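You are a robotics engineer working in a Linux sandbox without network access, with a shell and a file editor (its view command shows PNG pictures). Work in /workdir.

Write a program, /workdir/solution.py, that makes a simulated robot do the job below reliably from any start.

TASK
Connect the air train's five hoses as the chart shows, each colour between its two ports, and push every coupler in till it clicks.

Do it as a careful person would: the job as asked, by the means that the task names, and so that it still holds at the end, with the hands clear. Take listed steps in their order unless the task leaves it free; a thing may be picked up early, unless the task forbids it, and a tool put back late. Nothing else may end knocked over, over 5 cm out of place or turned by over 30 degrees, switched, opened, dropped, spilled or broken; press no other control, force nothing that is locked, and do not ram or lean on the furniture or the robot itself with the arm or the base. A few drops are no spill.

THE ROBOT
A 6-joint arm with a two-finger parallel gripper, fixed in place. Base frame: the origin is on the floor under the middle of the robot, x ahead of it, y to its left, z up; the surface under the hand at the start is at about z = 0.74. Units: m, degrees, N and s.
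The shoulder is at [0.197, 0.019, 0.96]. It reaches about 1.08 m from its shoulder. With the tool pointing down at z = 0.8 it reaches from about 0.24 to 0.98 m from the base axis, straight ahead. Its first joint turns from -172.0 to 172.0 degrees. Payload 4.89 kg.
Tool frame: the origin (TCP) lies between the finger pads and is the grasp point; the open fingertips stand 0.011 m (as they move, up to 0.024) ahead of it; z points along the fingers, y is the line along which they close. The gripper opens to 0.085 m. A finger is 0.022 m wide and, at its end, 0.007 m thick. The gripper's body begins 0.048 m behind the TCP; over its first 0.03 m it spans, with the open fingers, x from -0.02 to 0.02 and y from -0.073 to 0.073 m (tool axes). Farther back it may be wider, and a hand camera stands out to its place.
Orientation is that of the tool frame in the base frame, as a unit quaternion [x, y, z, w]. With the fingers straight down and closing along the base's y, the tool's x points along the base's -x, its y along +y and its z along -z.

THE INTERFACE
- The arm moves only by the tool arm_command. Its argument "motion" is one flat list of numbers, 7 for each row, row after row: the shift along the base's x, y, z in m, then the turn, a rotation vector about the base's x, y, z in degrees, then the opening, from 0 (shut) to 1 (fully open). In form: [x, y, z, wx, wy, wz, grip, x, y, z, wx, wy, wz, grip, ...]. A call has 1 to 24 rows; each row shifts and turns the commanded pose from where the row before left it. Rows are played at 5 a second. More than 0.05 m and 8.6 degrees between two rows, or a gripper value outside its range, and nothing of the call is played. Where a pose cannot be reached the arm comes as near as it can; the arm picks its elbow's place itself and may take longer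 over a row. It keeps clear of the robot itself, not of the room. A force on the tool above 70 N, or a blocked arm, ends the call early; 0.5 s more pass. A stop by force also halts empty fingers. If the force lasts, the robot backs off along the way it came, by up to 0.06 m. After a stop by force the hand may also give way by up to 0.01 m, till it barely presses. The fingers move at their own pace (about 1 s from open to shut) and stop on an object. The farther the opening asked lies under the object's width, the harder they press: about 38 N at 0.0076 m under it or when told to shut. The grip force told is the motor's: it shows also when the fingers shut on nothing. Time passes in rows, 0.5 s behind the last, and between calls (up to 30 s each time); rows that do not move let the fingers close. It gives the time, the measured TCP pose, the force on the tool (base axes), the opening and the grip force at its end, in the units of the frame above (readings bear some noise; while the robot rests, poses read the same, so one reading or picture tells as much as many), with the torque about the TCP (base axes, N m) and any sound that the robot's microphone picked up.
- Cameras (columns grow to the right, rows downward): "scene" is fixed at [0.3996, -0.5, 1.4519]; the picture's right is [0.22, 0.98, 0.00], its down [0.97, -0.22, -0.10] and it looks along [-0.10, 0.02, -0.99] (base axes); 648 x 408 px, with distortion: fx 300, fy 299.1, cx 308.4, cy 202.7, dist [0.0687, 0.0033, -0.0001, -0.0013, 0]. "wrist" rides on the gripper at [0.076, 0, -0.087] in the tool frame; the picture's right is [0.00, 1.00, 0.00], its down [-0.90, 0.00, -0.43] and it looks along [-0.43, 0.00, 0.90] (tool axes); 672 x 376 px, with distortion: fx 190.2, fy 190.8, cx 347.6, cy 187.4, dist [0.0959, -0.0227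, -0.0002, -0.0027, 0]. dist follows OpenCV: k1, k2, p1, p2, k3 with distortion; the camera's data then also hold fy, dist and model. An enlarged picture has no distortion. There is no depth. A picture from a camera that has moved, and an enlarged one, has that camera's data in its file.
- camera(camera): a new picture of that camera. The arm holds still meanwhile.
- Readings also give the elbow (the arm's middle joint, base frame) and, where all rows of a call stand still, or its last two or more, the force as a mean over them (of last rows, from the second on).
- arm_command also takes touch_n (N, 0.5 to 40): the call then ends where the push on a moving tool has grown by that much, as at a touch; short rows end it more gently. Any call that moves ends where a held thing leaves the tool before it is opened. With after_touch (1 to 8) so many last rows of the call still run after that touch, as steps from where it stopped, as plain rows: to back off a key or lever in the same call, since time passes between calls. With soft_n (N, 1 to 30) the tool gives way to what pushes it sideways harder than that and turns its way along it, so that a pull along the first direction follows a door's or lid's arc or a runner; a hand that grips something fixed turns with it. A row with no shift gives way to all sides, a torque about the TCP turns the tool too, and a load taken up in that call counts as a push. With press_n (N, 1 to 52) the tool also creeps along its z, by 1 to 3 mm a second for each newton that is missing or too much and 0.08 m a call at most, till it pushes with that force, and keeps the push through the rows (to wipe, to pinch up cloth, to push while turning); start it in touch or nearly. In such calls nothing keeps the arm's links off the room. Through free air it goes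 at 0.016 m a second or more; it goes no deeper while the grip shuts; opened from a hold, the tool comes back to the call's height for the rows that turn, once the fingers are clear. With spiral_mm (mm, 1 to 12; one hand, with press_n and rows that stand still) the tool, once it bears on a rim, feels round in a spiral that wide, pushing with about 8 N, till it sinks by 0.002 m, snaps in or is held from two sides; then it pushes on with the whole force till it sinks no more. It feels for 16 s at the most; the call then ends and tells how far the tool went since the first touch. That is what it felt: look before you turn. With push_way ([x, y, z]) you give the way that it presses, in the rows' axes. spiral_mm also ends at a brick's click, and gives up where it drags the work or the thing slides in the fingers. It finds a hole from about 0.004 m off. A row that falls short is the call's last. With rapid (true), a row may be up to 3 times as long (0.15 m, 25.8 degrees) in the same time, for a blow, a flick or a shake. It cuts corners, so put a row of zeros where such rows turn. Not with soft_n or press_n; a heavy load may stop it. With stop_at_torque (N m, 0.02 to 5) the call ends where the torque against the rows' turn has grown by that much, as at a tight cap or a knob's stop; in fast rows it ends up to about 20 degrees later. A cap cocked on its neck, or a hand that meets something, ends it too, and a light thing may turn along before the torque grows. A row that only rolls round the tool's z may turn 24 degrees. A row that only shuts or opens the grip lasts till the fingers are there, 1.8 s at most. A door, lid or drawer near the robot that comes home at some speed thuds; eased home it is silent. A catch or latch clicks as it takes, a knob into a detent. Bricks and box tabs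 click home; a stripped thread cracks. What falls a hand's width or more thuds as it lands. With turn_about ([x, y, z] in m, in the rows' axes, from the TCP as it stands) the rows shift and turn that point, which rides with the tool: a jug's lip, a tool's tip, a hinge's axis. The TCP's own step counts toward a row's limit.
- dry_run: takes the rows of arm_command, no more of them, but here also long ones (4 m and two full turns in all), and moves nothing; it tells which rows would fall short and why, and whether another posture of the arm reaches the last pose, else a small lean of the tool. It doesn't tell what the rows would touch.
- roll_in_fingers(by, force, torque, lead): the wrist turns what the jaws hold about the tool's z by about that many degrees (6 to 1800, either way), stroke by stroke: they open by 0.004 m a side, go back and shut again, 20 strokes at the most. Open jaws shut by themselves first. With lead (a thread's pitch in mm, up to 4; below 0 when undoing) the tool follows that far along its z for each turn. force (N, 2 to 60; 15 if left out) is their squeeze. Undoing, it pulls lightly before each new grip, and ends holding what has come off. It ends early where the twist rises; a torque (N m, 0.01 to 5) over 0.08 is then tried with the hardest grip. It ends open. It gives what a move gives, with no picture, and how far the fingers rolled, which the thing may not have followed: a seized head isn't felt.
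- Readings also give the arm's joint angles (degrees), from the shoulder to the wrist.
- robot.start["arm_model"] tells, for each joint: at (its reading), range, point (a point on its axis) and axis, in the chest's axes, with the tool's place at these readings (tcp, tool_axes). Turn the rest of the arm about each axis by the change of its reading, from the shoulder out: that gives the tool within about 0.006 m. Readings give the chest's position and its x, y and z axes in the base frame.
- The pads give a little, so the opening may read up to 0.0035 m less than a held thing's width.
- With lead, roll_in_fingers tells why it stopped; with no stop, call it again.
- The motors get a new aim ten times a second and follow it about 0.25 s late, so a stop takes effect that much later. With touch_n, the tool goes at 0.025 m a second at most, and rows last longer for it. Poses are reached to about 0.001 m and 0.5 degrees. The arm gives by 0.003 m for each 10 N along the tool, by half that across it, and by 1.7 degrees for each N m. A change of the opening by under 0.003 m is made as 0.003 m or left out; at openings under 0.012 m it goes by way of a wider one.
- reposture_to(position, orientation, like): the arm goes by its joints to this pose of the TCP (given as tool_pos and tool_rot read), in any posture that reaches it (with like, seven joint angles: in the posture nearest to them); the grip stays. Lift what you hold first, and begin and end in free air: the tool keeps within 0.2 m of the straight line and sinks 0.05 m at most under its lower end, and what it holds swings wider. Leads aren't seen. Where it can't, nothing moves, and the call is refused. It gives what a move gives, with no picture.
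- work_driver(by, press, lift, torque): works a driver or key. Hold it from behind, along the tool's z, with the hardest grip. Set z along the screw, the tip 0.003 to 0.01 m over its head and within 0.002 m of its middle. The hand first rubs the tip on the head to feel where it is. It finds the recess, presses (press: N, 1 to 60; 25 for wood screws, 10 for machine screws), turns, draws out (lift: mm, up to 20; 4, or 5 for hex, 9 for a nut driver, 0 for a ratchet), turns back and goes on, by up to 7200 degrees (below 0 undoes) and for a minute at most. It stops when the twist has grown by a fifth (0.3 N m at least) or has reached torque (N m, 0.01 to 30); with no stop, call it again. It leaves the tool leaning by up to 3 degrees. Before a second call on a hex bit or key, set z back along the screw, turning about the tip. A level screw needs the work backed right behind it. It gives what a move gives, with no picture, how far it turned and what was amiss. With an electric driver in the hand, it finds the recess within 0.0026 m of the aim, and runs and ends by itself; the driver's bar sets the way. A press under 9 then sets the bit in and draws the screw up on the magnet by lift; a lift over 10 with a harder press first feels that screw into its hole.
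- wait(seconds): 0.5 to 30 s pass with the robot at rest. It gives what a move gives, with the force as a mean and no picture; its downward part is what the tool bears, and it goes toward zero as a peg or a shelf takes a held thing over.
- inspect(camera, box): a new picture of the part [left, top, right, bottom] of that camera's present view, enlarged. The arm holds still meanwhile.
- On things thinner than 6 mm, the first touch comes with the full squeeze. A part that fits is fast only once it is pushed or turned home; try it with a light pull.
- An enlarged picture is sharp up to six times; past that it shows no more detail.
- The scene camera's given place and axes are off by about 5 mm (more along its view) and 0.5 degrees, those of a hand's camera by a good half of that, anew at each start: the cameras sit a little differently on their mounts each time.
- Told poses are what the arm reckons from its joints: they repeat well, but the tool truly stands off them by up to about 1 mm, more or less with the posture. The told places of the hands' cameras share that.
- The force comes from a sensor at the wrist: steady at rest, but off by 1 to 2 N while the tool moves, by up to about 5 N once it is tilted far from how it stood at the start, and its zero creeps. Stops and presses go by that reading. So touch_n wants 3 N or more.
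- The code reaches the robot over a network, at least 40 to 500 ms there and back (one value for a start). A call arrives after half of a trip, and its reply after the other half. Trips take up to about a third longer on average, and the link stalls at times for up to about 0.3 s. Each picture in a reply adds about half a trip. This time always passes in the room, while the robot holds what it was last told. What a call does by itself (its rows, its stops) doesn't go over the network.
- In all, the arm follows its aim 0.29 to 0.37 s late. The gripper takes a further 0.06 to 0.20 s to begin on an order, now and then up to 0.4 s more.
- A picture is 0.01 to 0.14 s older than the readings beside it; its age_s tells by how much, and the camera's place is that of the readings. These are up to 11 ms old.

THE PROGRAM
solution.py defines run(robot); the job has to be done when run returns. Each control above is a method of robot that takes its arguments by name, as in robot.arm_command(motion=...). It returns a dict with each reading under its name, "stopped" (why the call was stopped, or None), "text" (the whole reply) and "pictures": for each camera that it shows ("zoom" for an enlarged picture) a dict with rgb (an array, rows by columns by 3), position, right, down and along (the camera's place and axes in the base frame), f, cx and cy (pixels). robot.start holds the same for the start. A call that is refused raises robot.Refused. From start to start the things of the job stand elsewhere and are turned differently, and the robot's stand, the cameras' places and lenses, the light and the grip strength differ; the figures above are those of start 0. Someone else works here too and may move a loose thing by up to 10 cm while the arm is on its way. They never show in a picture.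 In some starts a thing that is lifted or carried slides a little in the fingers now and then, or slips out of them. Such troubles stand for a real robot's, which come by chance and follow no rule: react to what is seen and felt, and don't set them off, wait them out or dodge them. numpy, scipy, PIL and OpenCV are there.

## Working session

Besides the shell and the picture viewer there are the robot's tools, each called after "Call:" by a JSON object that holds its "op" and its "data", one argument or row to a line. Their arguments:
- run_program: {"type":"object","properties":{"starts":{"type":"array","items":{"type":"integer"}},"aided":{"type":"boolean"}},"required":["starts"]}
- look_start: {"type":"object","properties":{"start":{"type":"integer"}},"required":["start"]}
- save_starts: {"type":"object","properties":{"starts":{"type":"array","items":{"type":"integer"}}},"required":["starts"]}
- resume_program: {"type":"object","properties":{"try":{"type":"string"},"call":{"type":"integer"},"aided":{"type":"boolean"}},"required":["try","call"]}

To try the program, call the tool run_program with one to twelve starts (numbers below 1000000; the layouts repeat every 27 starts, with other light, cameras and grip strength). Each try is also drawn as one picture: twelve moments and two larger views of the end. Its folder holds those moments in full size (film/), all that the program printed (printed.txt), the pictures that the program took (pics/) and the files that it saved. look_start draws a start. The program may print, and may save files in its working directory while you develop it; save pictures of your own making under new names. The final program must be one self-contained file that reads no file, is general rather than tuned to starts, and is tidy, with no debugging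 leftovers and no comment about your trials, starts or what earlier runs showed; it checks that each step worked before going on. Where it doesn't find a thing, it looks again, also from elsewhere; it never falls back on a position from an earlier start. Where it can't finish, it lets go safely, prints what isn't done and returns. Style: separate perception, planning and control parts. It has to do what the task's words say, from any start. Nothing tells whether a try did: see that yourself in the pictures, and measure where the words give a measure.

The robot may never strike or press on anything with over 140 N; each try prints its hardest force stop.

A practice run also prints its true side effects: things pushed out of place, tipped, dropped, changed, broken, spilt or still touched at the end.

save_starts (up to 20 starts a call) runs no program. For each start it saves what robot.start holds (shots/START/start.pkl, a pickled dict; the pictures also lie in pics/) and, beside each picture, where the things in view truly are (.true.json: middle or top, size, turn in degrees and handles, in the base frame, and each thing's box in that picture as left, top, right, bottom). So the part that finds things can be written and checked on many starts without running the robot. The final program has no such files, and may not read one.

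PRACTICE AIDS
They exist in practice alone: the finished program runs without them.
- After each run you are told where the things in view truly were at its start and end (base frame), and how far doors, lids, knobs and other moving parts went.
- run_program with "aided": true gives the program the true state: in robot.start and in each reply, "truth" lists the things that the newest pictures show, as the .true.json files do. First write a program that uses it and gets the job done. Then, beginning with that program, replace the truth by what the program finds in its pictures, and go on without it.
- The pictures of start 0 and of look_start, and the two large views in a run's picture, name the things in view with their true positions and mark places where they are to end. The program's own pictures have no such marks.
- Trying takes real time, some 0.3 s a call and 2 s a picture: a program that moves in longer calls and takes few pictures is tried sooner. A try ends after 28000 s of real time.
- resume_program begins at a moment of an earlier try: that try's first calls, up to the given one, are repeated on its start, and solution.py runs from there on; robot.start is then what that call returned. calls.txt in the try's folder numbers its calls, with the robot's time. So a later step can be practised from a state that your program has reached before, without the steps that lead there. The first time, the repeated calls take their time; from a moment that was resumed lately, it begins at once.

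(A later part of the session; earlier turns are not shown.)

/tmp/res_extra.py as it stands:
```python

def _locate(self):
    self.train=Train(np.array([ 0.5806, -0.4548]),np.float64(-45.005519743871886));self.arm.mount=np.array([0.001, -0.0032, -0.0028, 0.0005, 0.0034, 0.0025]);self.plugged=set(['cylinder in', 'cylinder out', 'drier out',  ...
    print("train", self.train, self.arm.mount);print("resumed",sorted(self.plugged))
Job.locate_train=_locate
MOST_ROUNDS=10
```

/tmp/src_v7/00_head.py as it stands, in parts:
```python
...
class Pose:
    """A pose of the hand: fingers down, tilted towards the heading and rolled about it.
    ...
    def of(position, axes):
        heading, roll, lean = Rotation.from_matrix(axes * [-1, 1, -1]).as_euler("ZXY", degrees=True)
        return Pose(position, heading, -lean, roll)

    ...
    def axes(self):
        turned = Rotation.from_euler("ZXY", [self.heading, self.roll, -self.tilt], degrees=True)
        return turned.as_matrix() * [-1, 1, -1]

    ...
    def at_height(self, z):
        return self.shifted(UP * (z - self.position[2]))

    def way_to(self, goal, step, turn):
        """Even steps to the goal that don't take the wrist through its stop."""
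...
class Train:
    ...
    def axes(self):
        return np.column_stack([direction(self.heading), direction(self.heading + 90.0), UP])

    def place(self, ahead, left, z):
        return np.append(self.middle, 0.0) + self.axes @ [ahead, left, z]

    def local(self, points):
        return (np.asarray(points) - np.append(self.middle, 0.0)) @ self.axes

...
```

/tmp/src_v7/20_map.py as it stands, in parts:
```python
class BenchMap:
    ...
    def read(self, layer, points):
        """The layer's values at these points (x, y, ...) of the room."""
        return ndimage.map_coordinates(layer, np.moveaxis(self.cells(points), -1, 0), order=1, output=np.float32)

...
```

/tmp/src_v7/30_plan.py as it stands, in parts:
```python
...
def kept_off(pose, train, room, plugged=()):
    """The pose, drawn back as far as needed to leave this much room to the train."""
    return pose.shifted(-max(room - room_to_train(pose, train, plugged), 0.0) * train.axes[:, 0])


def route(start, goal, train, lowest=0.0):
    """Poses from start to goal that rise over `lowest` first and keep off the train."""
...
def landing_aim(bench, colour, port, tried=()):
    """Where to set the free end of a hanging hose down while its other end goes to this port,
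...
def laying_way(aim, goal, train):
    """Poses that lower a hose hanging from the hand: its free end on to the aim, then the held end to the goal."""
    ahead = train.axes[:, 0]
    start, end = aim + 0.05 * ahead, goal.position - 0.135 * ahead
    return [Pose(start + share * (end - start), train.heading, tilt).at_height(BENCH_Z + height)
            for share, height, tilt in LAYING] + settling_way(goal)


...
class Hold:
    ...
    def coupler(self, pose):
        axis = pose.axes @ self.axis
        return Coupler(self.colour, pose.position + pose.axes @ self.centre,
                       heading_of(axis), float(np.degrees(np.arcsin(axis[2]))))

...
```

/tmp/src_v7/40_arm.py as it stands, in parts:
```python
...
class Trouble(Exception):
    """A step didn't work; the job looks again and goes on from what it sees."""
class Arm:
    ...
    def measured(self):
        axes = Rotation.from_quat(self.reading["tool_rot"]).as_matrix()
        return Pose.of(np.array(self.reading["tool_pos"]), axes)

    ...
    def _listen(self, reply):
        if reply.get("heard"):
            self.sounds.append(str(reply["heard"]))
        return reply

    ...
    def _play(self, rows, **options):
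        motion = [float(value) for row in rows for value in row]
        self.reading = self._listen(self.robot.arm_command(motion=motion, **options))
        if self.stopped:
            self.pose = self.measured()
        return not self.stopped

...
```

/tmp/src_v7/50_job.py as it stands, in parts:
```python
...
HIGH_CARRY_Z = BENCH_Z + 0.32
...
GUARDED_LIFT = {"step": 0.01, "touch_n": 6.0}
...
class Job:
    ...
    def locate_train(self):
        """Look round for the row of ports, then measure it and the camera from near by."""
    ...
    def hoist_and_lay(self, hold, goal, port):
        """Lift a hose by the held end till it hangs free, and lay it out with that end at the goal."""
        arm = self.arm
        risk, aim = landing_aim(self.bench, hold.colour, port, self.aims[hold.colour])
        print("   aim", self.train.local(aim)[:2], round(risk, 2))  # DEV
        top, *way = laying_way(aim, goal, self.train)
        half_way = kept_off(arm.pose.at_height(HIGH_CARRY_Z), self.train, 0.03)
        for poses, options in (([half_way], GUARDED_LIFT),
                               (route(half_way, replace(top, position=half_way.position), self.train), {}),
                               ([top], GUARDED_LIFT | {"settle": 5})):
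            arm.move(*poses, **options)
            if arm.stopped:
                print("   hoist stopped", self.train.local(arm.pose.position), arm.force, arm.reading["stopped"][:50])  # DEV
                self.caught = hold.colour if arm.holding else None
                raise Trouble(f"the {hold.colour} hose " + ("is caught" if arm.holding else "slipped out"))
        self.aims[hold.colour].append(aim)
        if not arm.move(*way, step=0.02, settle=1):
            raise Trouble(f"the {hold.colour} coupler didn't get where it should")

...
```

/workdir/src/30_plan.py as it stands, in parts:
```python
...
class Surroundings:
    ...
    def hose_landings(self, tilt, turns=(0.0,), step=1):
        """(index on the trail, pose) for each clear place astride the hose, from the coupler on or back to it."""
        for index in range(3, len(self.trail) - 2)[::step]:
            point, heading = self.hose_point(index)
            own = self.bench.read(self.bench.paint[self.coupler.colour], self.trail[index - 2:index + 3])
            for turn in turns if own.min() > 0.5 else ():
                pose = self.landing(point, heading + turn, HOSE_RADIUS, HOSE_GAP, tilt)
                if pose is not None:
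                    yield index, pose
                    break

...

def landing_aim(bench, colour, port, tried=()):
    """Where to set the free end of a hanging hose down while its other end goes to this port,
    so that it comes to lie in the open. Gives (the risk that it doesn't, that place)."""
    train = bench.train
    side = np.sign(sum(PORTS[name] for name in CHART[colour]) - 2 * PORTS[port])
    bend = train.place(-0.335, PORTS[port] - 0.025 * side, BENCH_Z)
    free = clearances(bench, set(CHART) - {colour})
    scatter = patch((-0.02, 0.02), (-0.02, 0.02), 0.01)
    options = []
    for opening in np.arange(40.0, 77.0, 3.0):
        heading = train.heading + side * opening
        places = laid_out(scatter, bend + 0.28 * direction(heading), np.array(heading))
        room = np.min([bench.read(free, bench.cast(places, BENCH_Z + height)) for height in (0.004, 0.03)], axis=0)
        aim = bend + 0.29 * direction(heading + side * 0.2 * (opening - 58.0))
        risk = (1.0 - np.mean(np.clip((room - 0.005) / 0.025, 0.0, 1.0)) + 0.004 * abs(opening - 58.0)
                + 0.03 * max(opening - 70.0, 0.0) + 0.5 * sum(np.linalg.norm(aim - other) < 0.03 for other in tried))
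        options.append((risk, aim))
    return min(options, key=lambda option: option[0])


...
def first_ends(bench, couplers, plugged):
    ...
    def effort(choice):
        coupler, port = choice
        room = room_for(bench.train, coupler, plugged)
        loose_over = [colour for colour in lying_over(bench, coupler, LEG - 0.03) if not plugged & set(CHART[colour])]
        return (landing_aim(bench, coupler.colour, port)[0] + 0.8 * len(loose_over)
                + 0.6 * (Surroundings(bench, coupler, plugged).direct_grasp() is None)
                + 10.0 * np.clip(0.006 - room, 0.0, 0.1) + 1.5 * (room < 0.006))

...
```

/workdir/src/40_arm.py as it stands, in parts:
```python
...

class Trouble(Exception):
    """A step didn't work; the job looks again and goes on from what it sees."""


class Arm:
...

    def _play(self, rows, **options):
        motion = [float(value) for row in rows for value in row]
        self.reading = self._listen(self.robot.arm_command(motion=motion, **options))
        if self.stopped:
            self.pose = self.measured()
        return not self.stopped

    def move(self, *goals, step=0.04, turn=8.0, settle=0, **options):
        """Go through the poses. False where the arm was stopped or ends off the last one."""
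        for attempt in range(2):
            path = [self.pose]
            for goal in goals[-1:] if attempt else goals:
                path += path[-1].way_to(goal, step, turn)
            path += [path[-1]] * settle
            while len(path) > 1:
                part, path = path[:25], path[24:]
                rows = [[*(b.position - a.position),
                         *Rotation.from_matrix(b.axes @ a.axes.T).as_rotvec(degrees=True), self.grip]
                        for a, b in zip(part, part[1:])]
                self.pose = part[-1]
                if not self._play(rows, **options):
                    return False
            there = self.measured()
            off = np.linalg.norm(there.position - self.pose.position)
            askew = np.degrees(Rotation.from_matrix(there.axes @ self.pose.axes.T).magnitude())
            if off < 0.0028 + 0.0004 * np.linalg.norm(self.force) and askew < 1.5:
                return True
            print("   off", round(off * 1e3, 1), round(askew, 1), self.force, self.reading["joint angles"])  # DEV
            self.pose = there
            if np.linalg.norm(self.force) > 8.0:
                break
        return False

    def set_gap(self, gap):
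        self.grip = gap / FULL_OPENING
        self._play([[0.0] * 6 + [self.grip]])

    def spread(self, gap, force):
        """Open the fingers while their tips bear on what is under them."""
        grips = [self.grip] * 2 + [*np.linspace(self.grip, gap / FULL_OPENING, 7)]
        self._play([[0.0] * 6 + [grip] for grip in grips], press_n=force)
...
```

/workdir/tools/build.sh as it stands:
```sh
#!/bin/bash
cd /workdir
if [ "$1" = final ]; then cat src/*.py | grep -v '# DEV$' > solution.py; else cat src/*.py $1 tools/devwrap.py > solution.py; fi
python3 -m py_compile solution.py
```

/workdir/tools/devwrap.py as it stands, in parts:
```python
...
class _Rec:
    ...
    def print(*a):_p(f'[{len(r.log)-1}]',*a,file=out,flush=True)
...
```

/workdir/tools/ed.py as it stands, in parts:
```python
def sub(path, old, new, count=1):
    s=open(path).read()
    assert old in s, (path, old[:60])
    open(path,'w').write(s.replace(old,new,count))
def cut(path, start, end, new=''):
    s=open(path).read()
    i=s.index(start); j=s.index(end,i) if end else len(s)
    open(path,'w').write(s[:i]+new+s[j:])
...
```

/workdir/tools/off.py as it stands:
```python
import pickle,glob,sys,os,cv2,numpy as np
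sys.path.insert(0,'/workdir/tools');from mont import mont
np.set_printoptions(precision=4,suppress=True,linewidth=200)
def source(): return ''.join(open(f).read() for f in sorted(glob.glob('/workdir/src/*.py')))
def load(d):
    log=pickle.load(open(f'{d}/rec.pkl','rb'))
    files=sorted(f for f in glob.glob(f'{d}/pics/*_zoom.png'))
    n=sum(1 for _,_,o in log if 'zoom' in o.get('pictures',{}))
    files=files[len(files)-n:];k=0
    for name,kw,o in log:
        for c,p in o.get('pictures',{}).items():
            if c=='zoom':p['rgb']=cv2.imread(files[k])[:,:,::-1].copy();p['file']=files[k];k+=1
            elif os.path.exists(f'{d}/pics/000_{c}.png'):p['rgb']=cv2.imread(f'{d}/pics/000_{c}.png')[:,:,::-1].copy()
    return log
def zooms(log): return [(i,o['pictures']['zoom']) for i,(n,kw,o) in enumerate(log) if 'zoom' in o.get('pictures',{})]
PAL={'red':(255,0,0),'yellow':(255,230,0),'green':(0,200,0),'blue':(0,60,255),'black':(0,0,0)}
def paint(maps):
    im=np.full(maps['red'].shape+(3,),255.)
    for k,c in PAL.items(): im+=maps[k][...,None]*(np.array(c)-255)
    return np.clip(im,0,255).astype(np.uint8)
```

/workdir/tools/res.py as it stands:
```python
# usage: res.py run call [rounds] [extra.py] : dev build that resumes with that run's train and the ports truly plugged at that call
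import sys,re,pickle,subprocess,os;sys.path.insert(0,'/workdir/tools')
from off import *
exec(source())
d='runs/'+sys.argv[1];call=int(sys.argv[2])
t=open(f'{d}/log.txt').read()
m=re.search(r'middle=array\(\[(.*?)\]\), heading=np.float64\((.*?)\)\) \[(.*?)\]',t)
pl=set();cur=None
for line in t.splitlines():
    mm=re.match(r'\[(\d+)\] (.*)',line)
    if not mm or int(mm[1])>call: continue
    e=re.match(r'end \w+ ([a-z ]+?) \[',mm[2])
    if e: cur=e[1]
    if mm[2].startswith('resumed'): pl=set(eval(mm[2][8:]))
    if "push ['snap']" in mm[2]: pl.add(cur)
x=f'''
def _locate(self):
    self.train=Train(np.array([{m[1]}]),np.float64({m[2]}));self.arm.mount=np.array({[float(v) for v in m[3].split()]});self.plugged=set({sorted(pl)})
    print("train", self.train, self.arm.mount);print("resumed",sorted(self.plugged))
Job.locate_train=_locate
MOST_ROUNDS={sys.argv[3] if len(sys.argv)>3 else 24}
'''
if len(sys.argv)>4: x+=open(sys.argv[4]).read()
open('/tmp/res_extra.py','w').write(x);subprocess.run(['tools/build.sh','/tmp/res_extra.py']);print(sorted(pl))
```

```bash
cd /workdir && python3 - <<'E'
import pickle,numpy as np,glob,re,sys
sys.path.insert(0,'tools')
from off import *
exec(source())
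keys=set()
for d in sorted(glob.glob('runs/02[3-9]_*')):
    try: log=pickle.load(open(d+'/rec.pkl','rb'))
    except Exception: continue
    last=-9
    for i,(n,kw,o) in enumerate(log):
        keys|=set(o)
        k=[k for k in o if k.startswith('out of reach')]
        if k:
            if i>last+1:
                p=Pose.of(np.array(o['tool_pos']),Rotation.from_quat(o['tool_rot']).as_matrix())
                print(d[5:],i,np.round(p.position,2),round(p.heading),round(p.tilt),o['joint angles'],o['elbow'],str(o[k[0]])[:80])
            last=i
print(keys)
E
```

```text
023_start12 61 [ 0.27 -0.55  1.35] -45 45 [-95.4, -7.1, 0.0, 84.3, 109.9, 57.1, -40.5] [0.0719, 0.0512, 1.382] row 13 (row 13: the arm would meet the robot's body; short by 0.009 m and 0.0 de
023_start3 79 [ 0.25 -0.56  1.33] -45 45 [-99.4, -6.9, 0.0, 86.5, 109.8, 54.5, -44.7] [0.0751, 0.0491, 1.3821] row 16 (row 16: the arm would meet the robot's body; short by 0.01 m and 0.0 deg
026_start31 140 [ 0.21 -0.47  1.06] -22 40 [-107.2, -9.9, 0.0, 120.6, 114.6, 50.7, -83.9] [0.0881, 0.0681, 1.3791] row 17 (row 17: the arm would meet the robot's body; short by 0.0 m and 3.0 degr
026_start31 211 [ 0.24 -0.57  1.36] -45 45 [-100.0, -5.1, 0.0, 81.4, 106.2, 54.6, -45.0] [0.073, 0.0361, 1.3832] row 8 (row 8: the arm would meet the robot's body; short by 0.005 m and 0.0 degr
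026_start42 25 [ 0.26 -0.5   1.35] -45 45 [-98.8, -13.4, 0.0, 88.3, 105.3, 55.3, -44.2] [0.0819, 0.0959, 1.3731] row 9 (row 9: the arm would meet the robot's body; short by 0.007 m and 0.0 degr
026_start43 98 [ 0.21 -0.57  1.33] -45 45 [-104.1, -6.7, 0.0, 86.3, 106.7, 52.8, -50.0] [0.0791, 0.0469, 1.3819] row 6 (row 6: the arm would meet the robot's body; short by 0.006 m and 0.0 degr
026_start43 195 [ 0.3  -0.42  1.34] -45 45 [-93.6, -23.7, 0.0, 97.6, 107.4, 57.4, -38.9] [0.0782, 0.1701, 1.3488] row 20 (row 20: the arm would meet the robot's body; short by 0.004 m and 0.0 de
026_start43 197 [ 0.3  -0.42  1.34] -45 45 [-93.6, -23.8, 0.0, 97.6, 107.4, 57.4, -38.8] [0.0782, 0.1701, 1.3488] row 1 (row 1: the arm would meet the robot's body; short by 0.008 m and 0.0 degr
029_start46 108 [ 0.15 -0.43  1.06] 7 31 [-111.2, -7.3, 0.0, 110.1, 87.1, 63.0, -122.0] [0.086, 0.0482, 1.3819] row 12 (row 12: the arm would meet the robot's body; short by 0.0 m and 6.0 degr
029_start46 132 [ 0.26 -0.41  1.31] -45 45 [-101.7, -28.4, 0.0, 103.8, 104.1, 53.9, -47.1] [0.1081, 0.1972, 1.3341] row 3 (row 3: the arm would meet the robot's body; short by 0.01 m and 0.0 degre
029_start46 168 [ 0.24 -0.54  1.36] -45 45 [-100.8, -8.3, 0.0, 84.0, 105.2, 54.3, -46.0] [0.0778, 0.059, 1.3809] row 20 (row 20: the arm would meet the robot's body; short by 0.005 m and 0.0 de
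029_start46 170 [ 0.24 -0.54  1.36] -45 45 [-100.8, -8.3, 0.0, 84.0, 105.2, 54.4, -46.0] [0.0778, 0.059, 1.3809] row 1 (row 1: the arm would meet the robot's body; short by 0.005 m and 0.0 degr
029_start48 98 [ 0.22 -0.41  1.06] -8 34 [-105.9, -15.3, 0.0, 120.1, 99.5, 56.3, -99.8] [0.0969, 0.1059, 1.3702] row 13 (row 13: the arm would meet the robot's body; short by 0.0 m and 5.0 degr
029_start54 207 [ 0.18 -0.49  1.06] -20 37 [-110.0, -7.1, 0.0, 116.4, 109.3, 52.6, -90.1] [0.085, 0.0471, 1.3819] row 14 (row 14: the arm would meet the robot's body; short by 0.0 m and 7.0 degr
{'time', 'tool_pos', '1.03 times; it has an f, cx and cy of its own', 'stopped in row 20', '4.06 times; it has an f, cx and cy of its own', 'stopped in row 17', 'text', 'arm_model', 'mean force', 'taken', 'stopped in row 4', 'stopped in row 1', '2.50 times; it has an f, cx and cy of its own', 'stopped in row 12', 'contact_force', '2.06 times; it has an f, cx and cy of its own', 'finger_force', 'the tool went since the first touch', 'chest position', 'stopped in row 3', "joints allow a turn about the tool's z of", 'finger_gap', 'heard', 'chest axes', 'truth', 'out of reach, approached as far as the arm can', 'stopped in row 6', 'stopped in row 16', 'stopped in row 8', 'stopped in row 14', 'stops so far', 'stopped in row 22', '2.53 times; it has an f, cx and cy of its own', '2.49 times; it has an f, cx and cy of its own', 'stopped in row 7', 'stopped in row 21', 'stopped in row 18', '2.51 times; it has an f, cx and cy of its own', 'joint angles', 'tool_rot', 'elbow', 'stopped', 'stopped in row 9', 'stopped in row 5', '2.48 times; it has an f, cx and cy of its own', 'pictures', 'stopped in row 2', 'moment', '1.88 times; it has an f, cx and cy of its own', '1.92 times; it has an f, cx and cy of its own',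 '3.67 times; it has an f, cx and cy of its own'}
```

```bash
cd /workdir && cat > /tmp/x1.py <<'E'
def _work(self):
    self.locate_train()
    arm=self.arm
    def dry(*goals):
        path=[arm.pose]
        for g in goals: path+=path[-1].way_to(g,0.15,30.0)
        rows=[[*(b.position-a.position),*Rotation.from_matrix(b.axes@a.axes.T).as_rotvec(degrees=True),arm.grip] for a,b in zip(path,path[1:])]
        return arm.robot.dry_run(motion=[float(v) for r in rows for v in r]),len(rows)
    T=self.train
    mid=Pose(T.place(-0.15,0.1,1.06),T.heading,13.)
    o,n=dry(mid);print(n,o)
    o,n=dry(replace(arm.pose,heading=T.heading,tilt=45.));print(n,o)
    for tilt in (45.,30.,13.):
        print('tilt',tilt)
        for a in (-0.08,-0.14,-0.2,-0.26):
            row=[]
            for l in (0.1,0.0,-0.1,-0.2,-0.3):
                z=None
                for h in (0.62,0.56,0.5,0.44,0.38,0.32):
                    o,n=dry(mid,Pose(T.place(a,l,0.74+h),T.heading,tilt))
                    if 'short' not in o['text']: z=h;break
                row.append(z)
            print(a,row)
    raise Trouble('x')
Job.work=_work
Job.withdraw=lambda s:None
E
python3 tools/res.py 029_start46 99 3 /tmp/x1.py
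```

```text
['cylinder in', 'cylinder out', 'flowmeter out', 'oil trap in']
```

Call:
{"op": "resume_program", "data": {
  "try": "runs/029_start46",
  "call": 107
}}

```text
start 46: the program ran to its end; ended at 343 s after 128 calls; force stops 0; side effects: blue hose a is still touched; picture: runs/030_start46/film.png
truly, at the start (base frame, m): red hose middle [0.543, -0.193, 0.744]; red coupler middle [0.41, -0.279, 0.747], turned -51.0 degrees; red coupler middle [0.437, -0.311, 0.747], turned 132.0 degrees; blue hose middle [0.139, -0.579, 0.744]; blue coupler middle [0.156, -0.421, 0.747], turned -14.0 degrees; blue coupler middle [0.197, -0.431, 0.747], turned 167.0 degrees; green hose middle [0.634, -0.263, 0.744]; green coupler middle [0.496, -0.344, 0.747], turned 128.0 degrees; green coupler middle [0.522, -0.377, 0.747], turned -52.0 degrees; yellow hose middle [0.235, -0.697, 0.765]; yellow coupler middle [0.285, -0.563, 0.747], turned 174.0 degrees; yellow coupler middle [0.326, -0.569, 0.747], turned 173.0 degrees; black hose middle [0.399, -0.231, 0.744]; black coupler middle [0.259, -0.295, 0.747], turned 113.0 degrees; black coupler middle [0.275, -0.334, 0.747], turned -69.0 degrees
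truly, at the end (base frame, m): red hose middle [0.543, -0.193, 0.744]; red coupler middle [0.41, -0.279, 0.747], turned -51.0 degrees; red coupler middle [0.437, -0.311, 0.747], turned 132.0 degrees; blue hose middle [0.113, -0.546, 0.892]; blue coupler middle [0.157, -0.421, 1.042], turned -20.0 degrees; blue coupler middle [0.194, -0.425, 0.749], turned -16.0 degrees; green hose middle [0.316, -0.486, 0.768]; green coupler middle [0.239, -0.714, 0.782], turned -131.0 degrees; green coupler middle [0.544, -0.408, 0.782], turned -134.0 degrees; yellow hose middle [0.218, -0.536, 0.776]; yellow coupler middle [0.408, -0.544, 0.782], turned -142.0 degrees; yellow coupler middle [0.205, -0.748, 0.782], turned -139.0 degrees; black hose middle [0.399, -0.231, 0.744]; black coupler middle [0.259, -0.295, 0.748], turned 113.0 degrees; black coupler middle [0.275, -0.334, 0.748], turned -70.0 degrees
[127] Not done: black to gas counter in, blue to flowmeter in, red to pump out, black to oil trap out, red to drier in, blue to drier out.
[127] cpu 0.3
```

```bash
cd /workdir && cut -c1-900 $(ls -d runs/* | tail -1)/log.txt; sed -n 100,112p runs/029_start46/calls.txt | cut -c1-100
```

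```text
[0] train Train(middle=array([ 0.4403, -0.5246]), heading=np.float64(-45.03026798612089)) [-0.0007  0.001  -0.005  -0.0036  0.0001 -0.0014]
[0] resumed ['cylinder in', 'cylinder out', 'flowmeter out', 'oil trap in']
[1] 4 {'stopped': None, 'text': 'every row is in reach', 'every row is in reach': '', 'pictures': {}}
[2] 5 {'stopped': None, 'text': "would fall short: row 3, 4, 5 (row 3: the arm would meet the robot's body; short by 0.0 m and 4.0 degrees; no clear posture reaches the last pose from here; it does with the tool turned by [-15.0, 15.0, -21.0] degrees about the base axes)", 'would fall short': "row 3, 4, 5 (row 3: the arm would meet the robot's body; short by 0.0 m and 4.0 degrees; no clear posture reaches the last pose from here; it does with the tool turned by [-15.0, 15.0, -21.0] degrees about the base axes)", 'pictures': {}}
[2] tilt 45.0
[7] -0.08 [0.62, 0.62, 0.62, 0.62, 0.62]
[15] -0.14 [0.62, 0.62, 0.56, 0.56, 0.56]
[32] -0.2 [0.62, 0.56, 0.56, None, None]
[53] -0.26 [0.62, 0.56, None, None, None]
[53] tilt 30.0
[58] -0.08 [0.62, 0.62, 0.62, 0.62, 0.62]
[64] -0.14 [0.62, 0.62, 0.62, 0.56, 0.62]
[76] -0.2 [0.62, 0.56, 0.5, 0.5, 0.5]
[96] -0.26 [0.56, 0.5, 0.5, None, None]
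[96] tilt 13.0
[101] -0.08 [0.62, 0.62, 0.62, 0.62, 0.62]
[106] -0.14 [0.62, 0.62, 0.62, 0.62, 0.62]
[113] -0.2 [0.62, 0.62, 0.56, 0.56, 0.62]
[127] -0.26 [0.62, 0.5, 0.5, 0.5, 0.44]
[127] Stopped: x.
[127] Not done: black to gas counter in, blue to flowmeter in, red to pump out, black to oil trap out, red to drier in, blue to drier out.
[127] cpu 0.3
100 300.6 s inspect
101 307.1 s arm_command
102 307.3 s inspect
103 309.9 s arm_command
104 311.8 s arm_command
105 313.4 s arm_command
106 323.5 s arm_command
107 326.6 s arm_command
108 329.7 s arm_command
109 330.7 s arm_command
110 331.6 s arm_command
111 332.5 s arm_command
112 333.5 s arm_command
```

```bash
cd /workdir && cat > /tmp/e1.py <<'E'
exec(open('tools/ed.py').read())
cut(A,'''    def _play(self''','''    def set_gap''','''    def _play(self, rows, **options):
        """False where the rows were stopped or fell short; the next ones then start from where the hand is."""
        self.reading = self._listen(self.robot.arm_command(motion=np.ravel(rows).tolist(), **options))
        if self.stopped or "out of reach" in self.reading["text"]:
            self.pose = self.measured()
            return False
        return True

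    def _path(self, goals, step, turn):
        path = [self.pose]
        for goal in goals:
            path += path[-1].way_to(goal, step, turn)
        return path

    def _rows(self, path):
        return [[*(b.position - a.position), *Rotation.from_matrix(b.axes @ a.axes.T).as_rotvec(degrees=True), self.grip]
                for a, b in zip(path, path[1:])]

    def reaches(self, *goals):
        """Whether the arm could go through the poses."""
        rows = self._rows(self._path(goals, 0.15, 30.0))[:MOST_ROWS]
        return "fall short" not in self.robot.dry_run(motion=np.ravel(rows).tolist())["text"]

    def move(self, *goals, step=0.04, turn=8.0, settle=0, **options):
        """Go through the poses. False where the arm was stopped or ends off the last one."""
        for way in (goals, goals[-1:]):
            path = self._path(way, step, turn)
            path += [path[-1]] * settle
            while len(path) > 1:
                part, path = path[:MOST_ROWS + 1], path[MOST_ROWS:]
                self.pose = part[-1]
                if not self._play(self._rows(part), **options):
                    if not self.stopped:  # DEV
                        print("   fell short", self.pose)  # DEV
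                    return False
            there = self.measured()
            off = np.linalg.norm(there.position - self.pose.position)
            askew = np.degrees(Rotation.from_matrix(there.axes @ self.pose.axes.T).magnitude())
            if off < 0.0028 + 0.0004 * np.linalg.norm(self.force) and askew < 1.5:
                return True
            print("   off", round(off * 1e3, 1), round(askew, 1), self.force, self.reading["joint angles"])  # DEV
            self.pose = there
            if np.linalg.norm(self.force) > 8.0:
                break
        return False

''')
sub(A,'''class Trouble(Exception):''','''MOST_ROWS = 24


class Trouble(Exception):''')
sub(P,'''def landing_aim(bench, colour, port, tried=()):
    """Where to set the free end of a hanging hose down while its other end goes to this port,
    so that it comes to lie in the open. Gives (the risk that it doesn't, that place)."""''','''def landing_aims(bench, colour, port, tried=()):
    """Where to set the free end of a hanging hose down while its other end goes to this port, so that
    it comes to lie in the open. Gives (the risk that it doesn't, the place) for each, the safest first."""''')
sub(P,'''        options.append((risk, aim))
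    return min(options, key=lambda option: option[0])''','''        options.append((risk, aim))
    return sorted(options, key=lambda option: option[0])''')
sub(P,'''landing_aim(bench, coupler.colour, port)[0]''','''landing_aims(bench, coupler.colour, port)[0][0]''')
cut(J,'''        risk, aim = landing_aim(''','''            arm.move(*poses, **options)''','''        half_way = kept_off(arm.pose.at_height(HIGH_CARRY_Z), self.train, 0.03)
        turned = kept_off(replace(half_way, heading=self.train.heading), self.train, 0.03)
        aims = [aim for _, aim in landing_aims(self.bench, hold.colour, port, self.aims[hold.colour])]
        aim = next((aim for aim in aims if arm.reaches(half_way, turned, *laying_way(aim, goal, self.train)[1:])), aims[0])
        print("   aim", self.train.local(aim)[:2], [a is aim for a in aims].index(True))  # DEV
        top, *way = laying_way(aim, goal, self.train)
        for poses, options in (([half_way], GUARDED_LIFT), (route(half_way, turned, self.train), {}),
                               ([way[0], top], GUARDED_LIFT | {"settle": 5})):
''')
sub(J,'''        if not arm.move(*way, step=0.02, settle=1):''','''        if not arm.move(*way, step=0.02, settle=1):''')
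E
python3 /tmp/e1.py; sed -n '/def hoist_and_lay/,/def plug/p' src/50_job.py; cat tools/ed.py;  python3 tools/res.py 029_start46 97 2
```

```text
    def hoist_and_lay(self, hold, goal, port):
        """Lift a hose by the held end till it hangs free, and lay it out with that end at the goal."""
        arm = self.arm
        half_way = kept_off(arm.pose.at_height(HIGH_CARRY_Z), self.train, 0.03)
        turned = kept_off(replace(half_way, heading=self.train.heading), self.train, 0.03)
        aims = [aim for _, aim in landing_aims(self.bench, hold.colour, port, self.aims[hold.colour])]
        aim = next((aim for aim in aims if arm.reaches(half_way, turned, *laying_way(aim, goal, self.train)[1:])), aims[0])
        print("   aim", self.train.local(aim)[:2], [a is aim for a in aims].index(True))  # DEV
        top, *way = laying_way(aim, goal, self.train)
        for poses, options in (([half_way], GUARDED_LIFT), (route(half_way, turned, self.train), {}),
                               ([way[0], top], GUARDED_LIFT | {"settle": 5})):
            arm.move(*poses, **options)
            if arm.stopped:
                print("   hoist stopped", self.train.local(arm.pose.position), arm.force, arm.reading["stopped"][:50])  # DEV
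                self.caught = hold.colour if arm.holding else None
                raise Trouble(f"the {hold.colour} hose " + ("is caught" if arm.holding else "slipped out"))
        self.aims[hold.colour].append(aim)
        if not arm.move(*way, step=0.02, settle=1):
            raise Trouble(f"the {hold.colour} coupler didn't get where it should")

    def plug(self, gripped, port, covered=False):
def sub(path, old, new, count=1):
    s=open(path).read()
    assert old in s, (path, old[:60])
    open(path,'w').write(s.replace(old,new,count))
def cut(path, start, end, new=''):
    s=open(path).read()
    i=s.index(start); j=s.index(end,i) if end else len(s)
    open(path,'w').write(s[:i]+new+s[j:])
H,V,M,F,P,A,J=['/workdir/src/'+n for n in ('00_head.py','10_view.py','20_map.py','25_fit.py','30_plan.py','40_arm.py','50_job.py')]
['cylinder in', 'cylinder out', 'flowmeter out', 'oil trap in']
```

Call:
{"op": "resume_program", "data": {
  "try": "runs/029_start46",
  "call": 97
}}

```text
start 46: the program ran to its end; ended at 404 s after 38 calls; force stops 0; side effects: none; picture: runs/031_start46/film.png
truly, at the start (base frame, m): red hose middle [0.543, -0.193, 0.744]; red coupler middle [0.41, -0.279, 0.747], turned -51.0 degrees; red coupler middle [0.437, -0.311, 0.747], turned 132.0 degrees; blue hose middle [0.139, -0.579, 0.744]; blue coupler middle [0.156, -0.421, 0.747], turned -14.0 degrees; blue coupler middle [0.197, -0.431, 0.747], turned 167.0 degrees; green hose middle [0.634, -0.263, 0.744]; green coupler middle [0.496, -0.344, 0.747], turned 128.0 degrees; green coupler middle [0.522, -0.377, 0.747], turned -52.0 degrees; yellow hose middle [0.235, -0.697, 0.765]; yellow coupler middle [0.285, -0.563, 0.747], turned 174.0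 degrees; yellow coupler middle [0.326, -0.569, 0.747], turned 173.0 degrees; black hose middle [0.399, -0.231, 0.744]; black coupler middle [0.259, -0.295, 0.747], turned 113.0 degrees; black coupler middle [0.275, -0.334, 0.747], turned -69.0 degrees
truly, at the end (base frame, m): red hose middle [0.372, -0.348, 0.757]; red coupler middle [0.385, -0.505, 0.749], turned 68.0 degrees; red coupler middle [0.476, -0.476, 0.782], turned -135.0 degrees; blue hose middle [0.138, -0.58, 0.744]; blue coupler middle [0.156, -0.421, 0.748], turned -17.0 degrees; blue coupler middle [0.193, -0.432, 0.748], turned -13.0 degrees; green hose middle [0.317, -0.486, 0.763]; green coupler middle [0.239, -0.714, 0.782], turned -130.0 degrees; green coupler middle [0.544, -0.409, 0.782], turned -130.0 degrees; yellow hose middle [0.216, -0.537, 0.774]; yellow coupler middle [0.408, -0.544, 0.782], turned -143.0 degrees; yellow coupler middle [0.205, -0.748, 0.782], turned -139.0 degrees; black hose middle [0.399, -0.231, 0.744]; black coupler middle [0.259, -0.296, 0.748], turned 113.0 degrees; black coupler middle [0.274, -0.334, 0.748], turned -70.0 degrees
[37] Not done: black to gas counter in, blue to flowmeter in, black to oil trap out, red to drier in, blue to drier out.
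[37] cpu 5.8
```

```bash
cd /workdir && cut -c1-200 $(ls -d runs/* | tail -1)/log.txt
```

```text
[0] train Train(middle=array([ 0.4403, -0.5246]), heading=np.float64(-45.03026798612089)) [-0.0007  0.001  -0.005  -0.0036  0.0001 -0.0014]
[0] resumed ['cylinder in', 'cylinder out', 'flowmeter out', 'oil trap in']
[3] end red pump out [-0.152  0.154] -97 0.92 rrbbkk
[5]    direct 0.81
[7]    short 0.3
[8]    under
[9]    aim [-0.1016 -0.0871] 0
[17]    held [-1.9  0.4 19.8] 12.3 was [-1.7  0.  19.8] 13.2 0.69
[19]    push ['snap'] [13.6  0.1  3.4] it sank and 
[24] end red drier in [-0.148 -0.044] -22 0.97 rbbkk
[26]    draw to [-0.0747  0.0099] -1
[26]    hose 5 [-0.1872 -0.0245  0.7641]
[28]    short 0.0
[37] Not done: black to gas counter in, blue to flowmeter in, black to oil trap out, red to drier in, blue to drier out.
[37] cpu 5.8
```

```bash
cd /workdir && cat > /tmp/x1.py <<'E'
best_order=lambda bench,loose: sorted(loose,key=lambda c:c!='blue')
E
python3 tools/res.py 029_start46 97 2 /tmp/x1.py
```

```text
['cylinder in', 'cylinder out', 'flowmeter out', 'oil trap in']
```

Call:
{"op": "resume_program", "data": {
  "try": "runs/029_start46",
  "call": 97
}}

```text
start 46: the program ran to its end; ended at 370 s after 35 calls; force stops 0; side effects: none; picture: runs/032_start46/film.png
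truly, at the start (base frame, m): red hose middle [0.543, -0.193, 0.744]; red coupler middle [0.41, -0.279, 0.747], turned -51.0 degrees; red coupler middle [0.437, -0.311, 0.747], turned 132.0 degrees; blue hose middle [0.139, -0.579, 0.744]; blue coupler middle [0.156, -0.421, 0.747], turned -14.0 degrees; blue coupler middle [0.197, -0.431, 0.747], turned 167.0 degrees; green hose middle [0.634, -0.263, 0.744]; green coupler middle [0.496, -0.344, 0.747], turned 128.0 degrees; green coupler middle [0.522, -0.377, 0.747], turned -52.0 degrees; yellow hose middle [0.235, -0.697, 0.765]; yellow coupler middle [0.285, -0.563, 0.747], turned 174.0 degrees; yellow coupler middle [0.326, -0.569, 0.747], turned 173.0 degrees; black hose middle [0.399, -0.231, 0.744]; black coupler middle [0.259, -0.295, 0.747], turned 113.0 degrees; black coupler middle [0.275, -0.334, 0.747], turned -69.0 degrees
truly, at the end (base frame, m): red hose middle [0.543, -0.193, 0.744]; red coupler middle [0.41, -0.279, 0.747], turned -51.0 degrees; red coupler middle [0.437, -0.311, 0.747], turned 132.0 degrees; blue hose middle [0.044, -0.695, 0.744]; blue coupler middle [0.103, -0.551, 0.748], turned 147.0 degrees; blue coupler middle [0.133, -0.561, 0.748], turned 170.0 degrees; green hose middle [0.316, -0.486, 0.766]; green coupler middle [0.239, -0.714, 0.782], turned -131.0 degrees; green coupler middle [0.544, -0.408, 0.782], turned -134.0 degrees; yellow hose middle [0.208, -0.543, 0.77]; yellow coupler middle [0.408, -0.544, 0.782], turned -137.0 degrees; yellow coupler middle [0.205, -0.747, 0.782], turned -136.0 degrees; black hose middle [0.399, -0.231, 0.744]; black coupler middle [0.259, -0.295, 0.748], turned 113.0 degrees; black coupler middle [0.275, -0.334, 0.748], turned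 -70.0 degrees
[34] Not done: black to gas counter in, blue to flowmeter in, red to pump out, black to oil trap out, red to drier in, blue to drier out.
[34] cpu 6.1
```

```bash
cd /workdir && cut -c1-200 $(ls -d runs/* | tail -1)/log.txt
```

```text
[0] train Train(middle=array([ 0.4403, -0.5246]), heading=np.float64(-45.03026798612089)) [-0.0007  0.001  -0.005  -0.0036  0.0001 -0.0014]
[0] resumed ['cylinder in', 'cylinder out', 'flowmeter out', 'oil trap in']
[3] end blue drier out [-0.238 -0.11 ] 120 0.67 rrbbkk
[7]    hose 17 [-0.179  -0.1969  0.7641]
[9]    short 1.4
[10]    tow [-0.179  -0.3769  0.7741]
[11]    fell short Pose(position=array([ 0.0909, -0.6211,  0.7752]), heading=np.float64(75.87016619187335), tilt=np.float64(-0.34145667146381115), roll=np.float64(0.12091736263056559))
[18] end blue flowmeter in [-0.21  -0.216] 120 0.91 rrbbkk
[23]    hose 61 [-0.1223 -0.4477  0.7641]
[25]    short -0.1
[26]    tow [-0.15  -0.5    0.774]
[34] Not done: black to gas counter in, blue to flowmeter in, red to pump out, black to oil trap out, red to drier in, blue to drier out.
[34] cpu 6.1
```

```bash
cd /workdir && cat > /tmp/x1.py <<'E'
choose_end=lambda bench,loose,plugged,attempts: (min(loose['blue'],key=lambda c:bench.train.local(c.centre)[0]),'drier out' if 'flowmeter in' in plugged else 'flowmeter in')
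E
python3 tools/res.py 029_start46 97 2 /tmp/x1.py
```

```text
['cylinder in', 'cylinder out', 'flowmeter out', 'oil trap in']
```

Call:
{"op": "resume_program", "data": {
  "try": "runs/029_start46",
  "call": 97
}}

```text
start 46: the program ran to its end; ended at 413 s after 40 calls; force stops 0; side effects: none; picture: runs/033_start46/film.png
truly, at the start (base frame, m): red hose middle [0.543, -0.193, 0.744]; red coupler middle [0.41, -0.279, 0.747], turned -51.0 degrees; red coupler middle [0.437, -0.311, 0.747], turned 132.0 degrees; blue hose middle [0.139, -0.579, 0.744]; blue coupler middle [0.156, -0.421, 0.747], turned -14.0 degrees; blue coupler middle [0.197, -0.431, 0.747], turned 167.0 degrees; green hose middle [0.634, -0.263, 0.744]; green coupler middle [0.496, -0.344, 0.747], turned 128.0 degrees; green coupler middle [0.522, -0.377, 0.747], turned -52.0 degrees; yellow hose middle [0.235, -0.697, 0.765]; yellow coupler middle [0.285, -0.563, 0.747], turned 174.0 degrees; yellow coupler middle [0.326, -0.569, 0.747], turned 173.0 degrees; black hose middle [0.399, -0.231, 0.744]; black coupler middle [0.259, -0.295, 0.747], turned 113.0 degrees; black coupler middle [0.275, -0.334, 0.747], turned -69.0 degrees
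truly, at the end (base frame, m): red hose middle [0.543, -0.193, 0.744]; red coupler middle [0.41, -0.279, 0.747], turned -51.0 degrees; red coupler middle [0.437, -0.311, 0.747], turned 132.0 degrees; blue hose middle [0.353, -0.438, 0.766]; blue coupler middle [0.578, -0.374, 0.782], turned 47.0 degrees; blue coupler middle [0.29, -0.663, 0.782], turned -136.0 degrees; green hose middle [0.316, -0.487, 0.766]; green coupler middle [0.239, -0.714, 0.782], turned -131.0 degrees; green coupler middle [0.544, -0.408, 0.782], turned -134.0 degrees; yellow hose middle [0.217, -0.536, 0.767]; yellow coupler middle [0.408, -0.544, 0.782], turned -142.0 degrees; yellow coupler middle [0.205, -0.748, 0.782], turned -139.0 degrees; black hose middle [0.399, -0.231, 0.744]; black coupler middle [0.259, -0.295, 0.748], turned 113.0 degrees; black coupler middle [0.275, -0.334, 0.748], turned -70.0 degrees
[39] Not done: black to gas counter in, red to pump out, black to oil trap out, red to drier in.
[39] cpu 5.4
```

```bash
cd /workdir && cut -c1-200 $(ls -d runs/* | tail -1)/log.txt; python3 - <<'E'
import pickle
log=pickle.load(open('runs/032_start46/rec.pkl','rb'))
print(log[11][2]['text'][-500:], log[11][2]['joint angles'])
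E
```

```text
[0] train Train(middle=array([ 0.4403, -0.5246]), heading=np.float64(-45.03026798612089)) [-0.0007  0.001  -0.005  -0.0036  0.0001 -0.0014]
[0] resumed ['cylinder in', 'cylinder out', 'flowmeter out', 'oil trap in']
[3] end blue flowmeter in [-0.274 -0.13 ] 120 0.82 rrbbkk
[5]    direct 0.78
[7]    short 1.0
[8]    under yellow
[9]    aim [-0.2301 -0.0414] 0
[14]    fell short Pose(position=array([ 0.2836, -0.427 ,  1.3306]), heading=np.float64(-45.202457742218186), tilt=np.float64(45.202457742218186), roll=np.float64(0.0895351708936971))
[17]    held [-0.8  0.3 20.4] 12.2 was [-1.3  0.  20.5] 12.9 0.7
[19]    push ['snap'] [14.5  0.4  3.1] it sank and 
[24] end blue drier out [-0.264 -0.034] -82 0.82 rrbkk
[26]    direct 0.72
[28]    short -0.1
[29]    under
[32]    held [-2.6  0.4 17.7] 23.5 was [-2.1  0.  19.7] 13.0 0.5
[34]    push ['snap'] [11.2 -0.1  2.4] it sank and 
[39] Not done: black to gas counter in, red to pump out, black to oil trap out, red to drier in.
[39] cpu 5.4
1, -0.003]
contact_force: [0.4, 0.7, -0.5]
moment: [-0.04, -0.04, -0.01]
finger_gap: 0.0054
finger_force: 22.3
joint angles: [-99.5, 35.0, 0.0, 103.0, 138.3, 90.1, -175.4]
elbow: [0.0271, -0.242, 1.308]
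out of reach, approached as far as the arm can: row 8 (row 8: joint 6 at its end (1 is at the shoulder); short by 0.021 m and 1.0 degrees)
joints allow a turn about the tool's z of: [350.0, 0.0]
chest position: [0.0, -0.0002, 0.9601]
chest axes: [[1.0, 0.0, 0.0], [0.0, 1.0, 0.0], [0.0, 0.0, 1.0]] [-99.5, 35.0, 0.0, 103.0, 138.3, 90.1, -175.4]
```

```bash
cd /workdir && cat > /tmp/e1.py <<'E'
exec(open('tools/ed.py').read())
sub(P,'''        """(index on the trail, pose) for each clear place astride the hose, from the coupler on or back to it."""''','''        """(index on the trail, pose) for each clear place astride the hose, from the coupler on or back to it.
        Of the hand's turns, those that leave the wrist room to its stop come first."""''')
sub(P,'''            for turn in turns if own.min() > 0.5 else ():''','''            if own.min() < 0.5:
                continue
            for turn in sorted(turns, key=lambda turn: abs(Pose(point, heading + turn).wrist_turn) > 135.0):''')
E
python3 /tmp/e1.py; tools/build.sh; rm -rf /tmp/src_v7; cp -r src /tmp/src_v7
```

```text
(no output)
```

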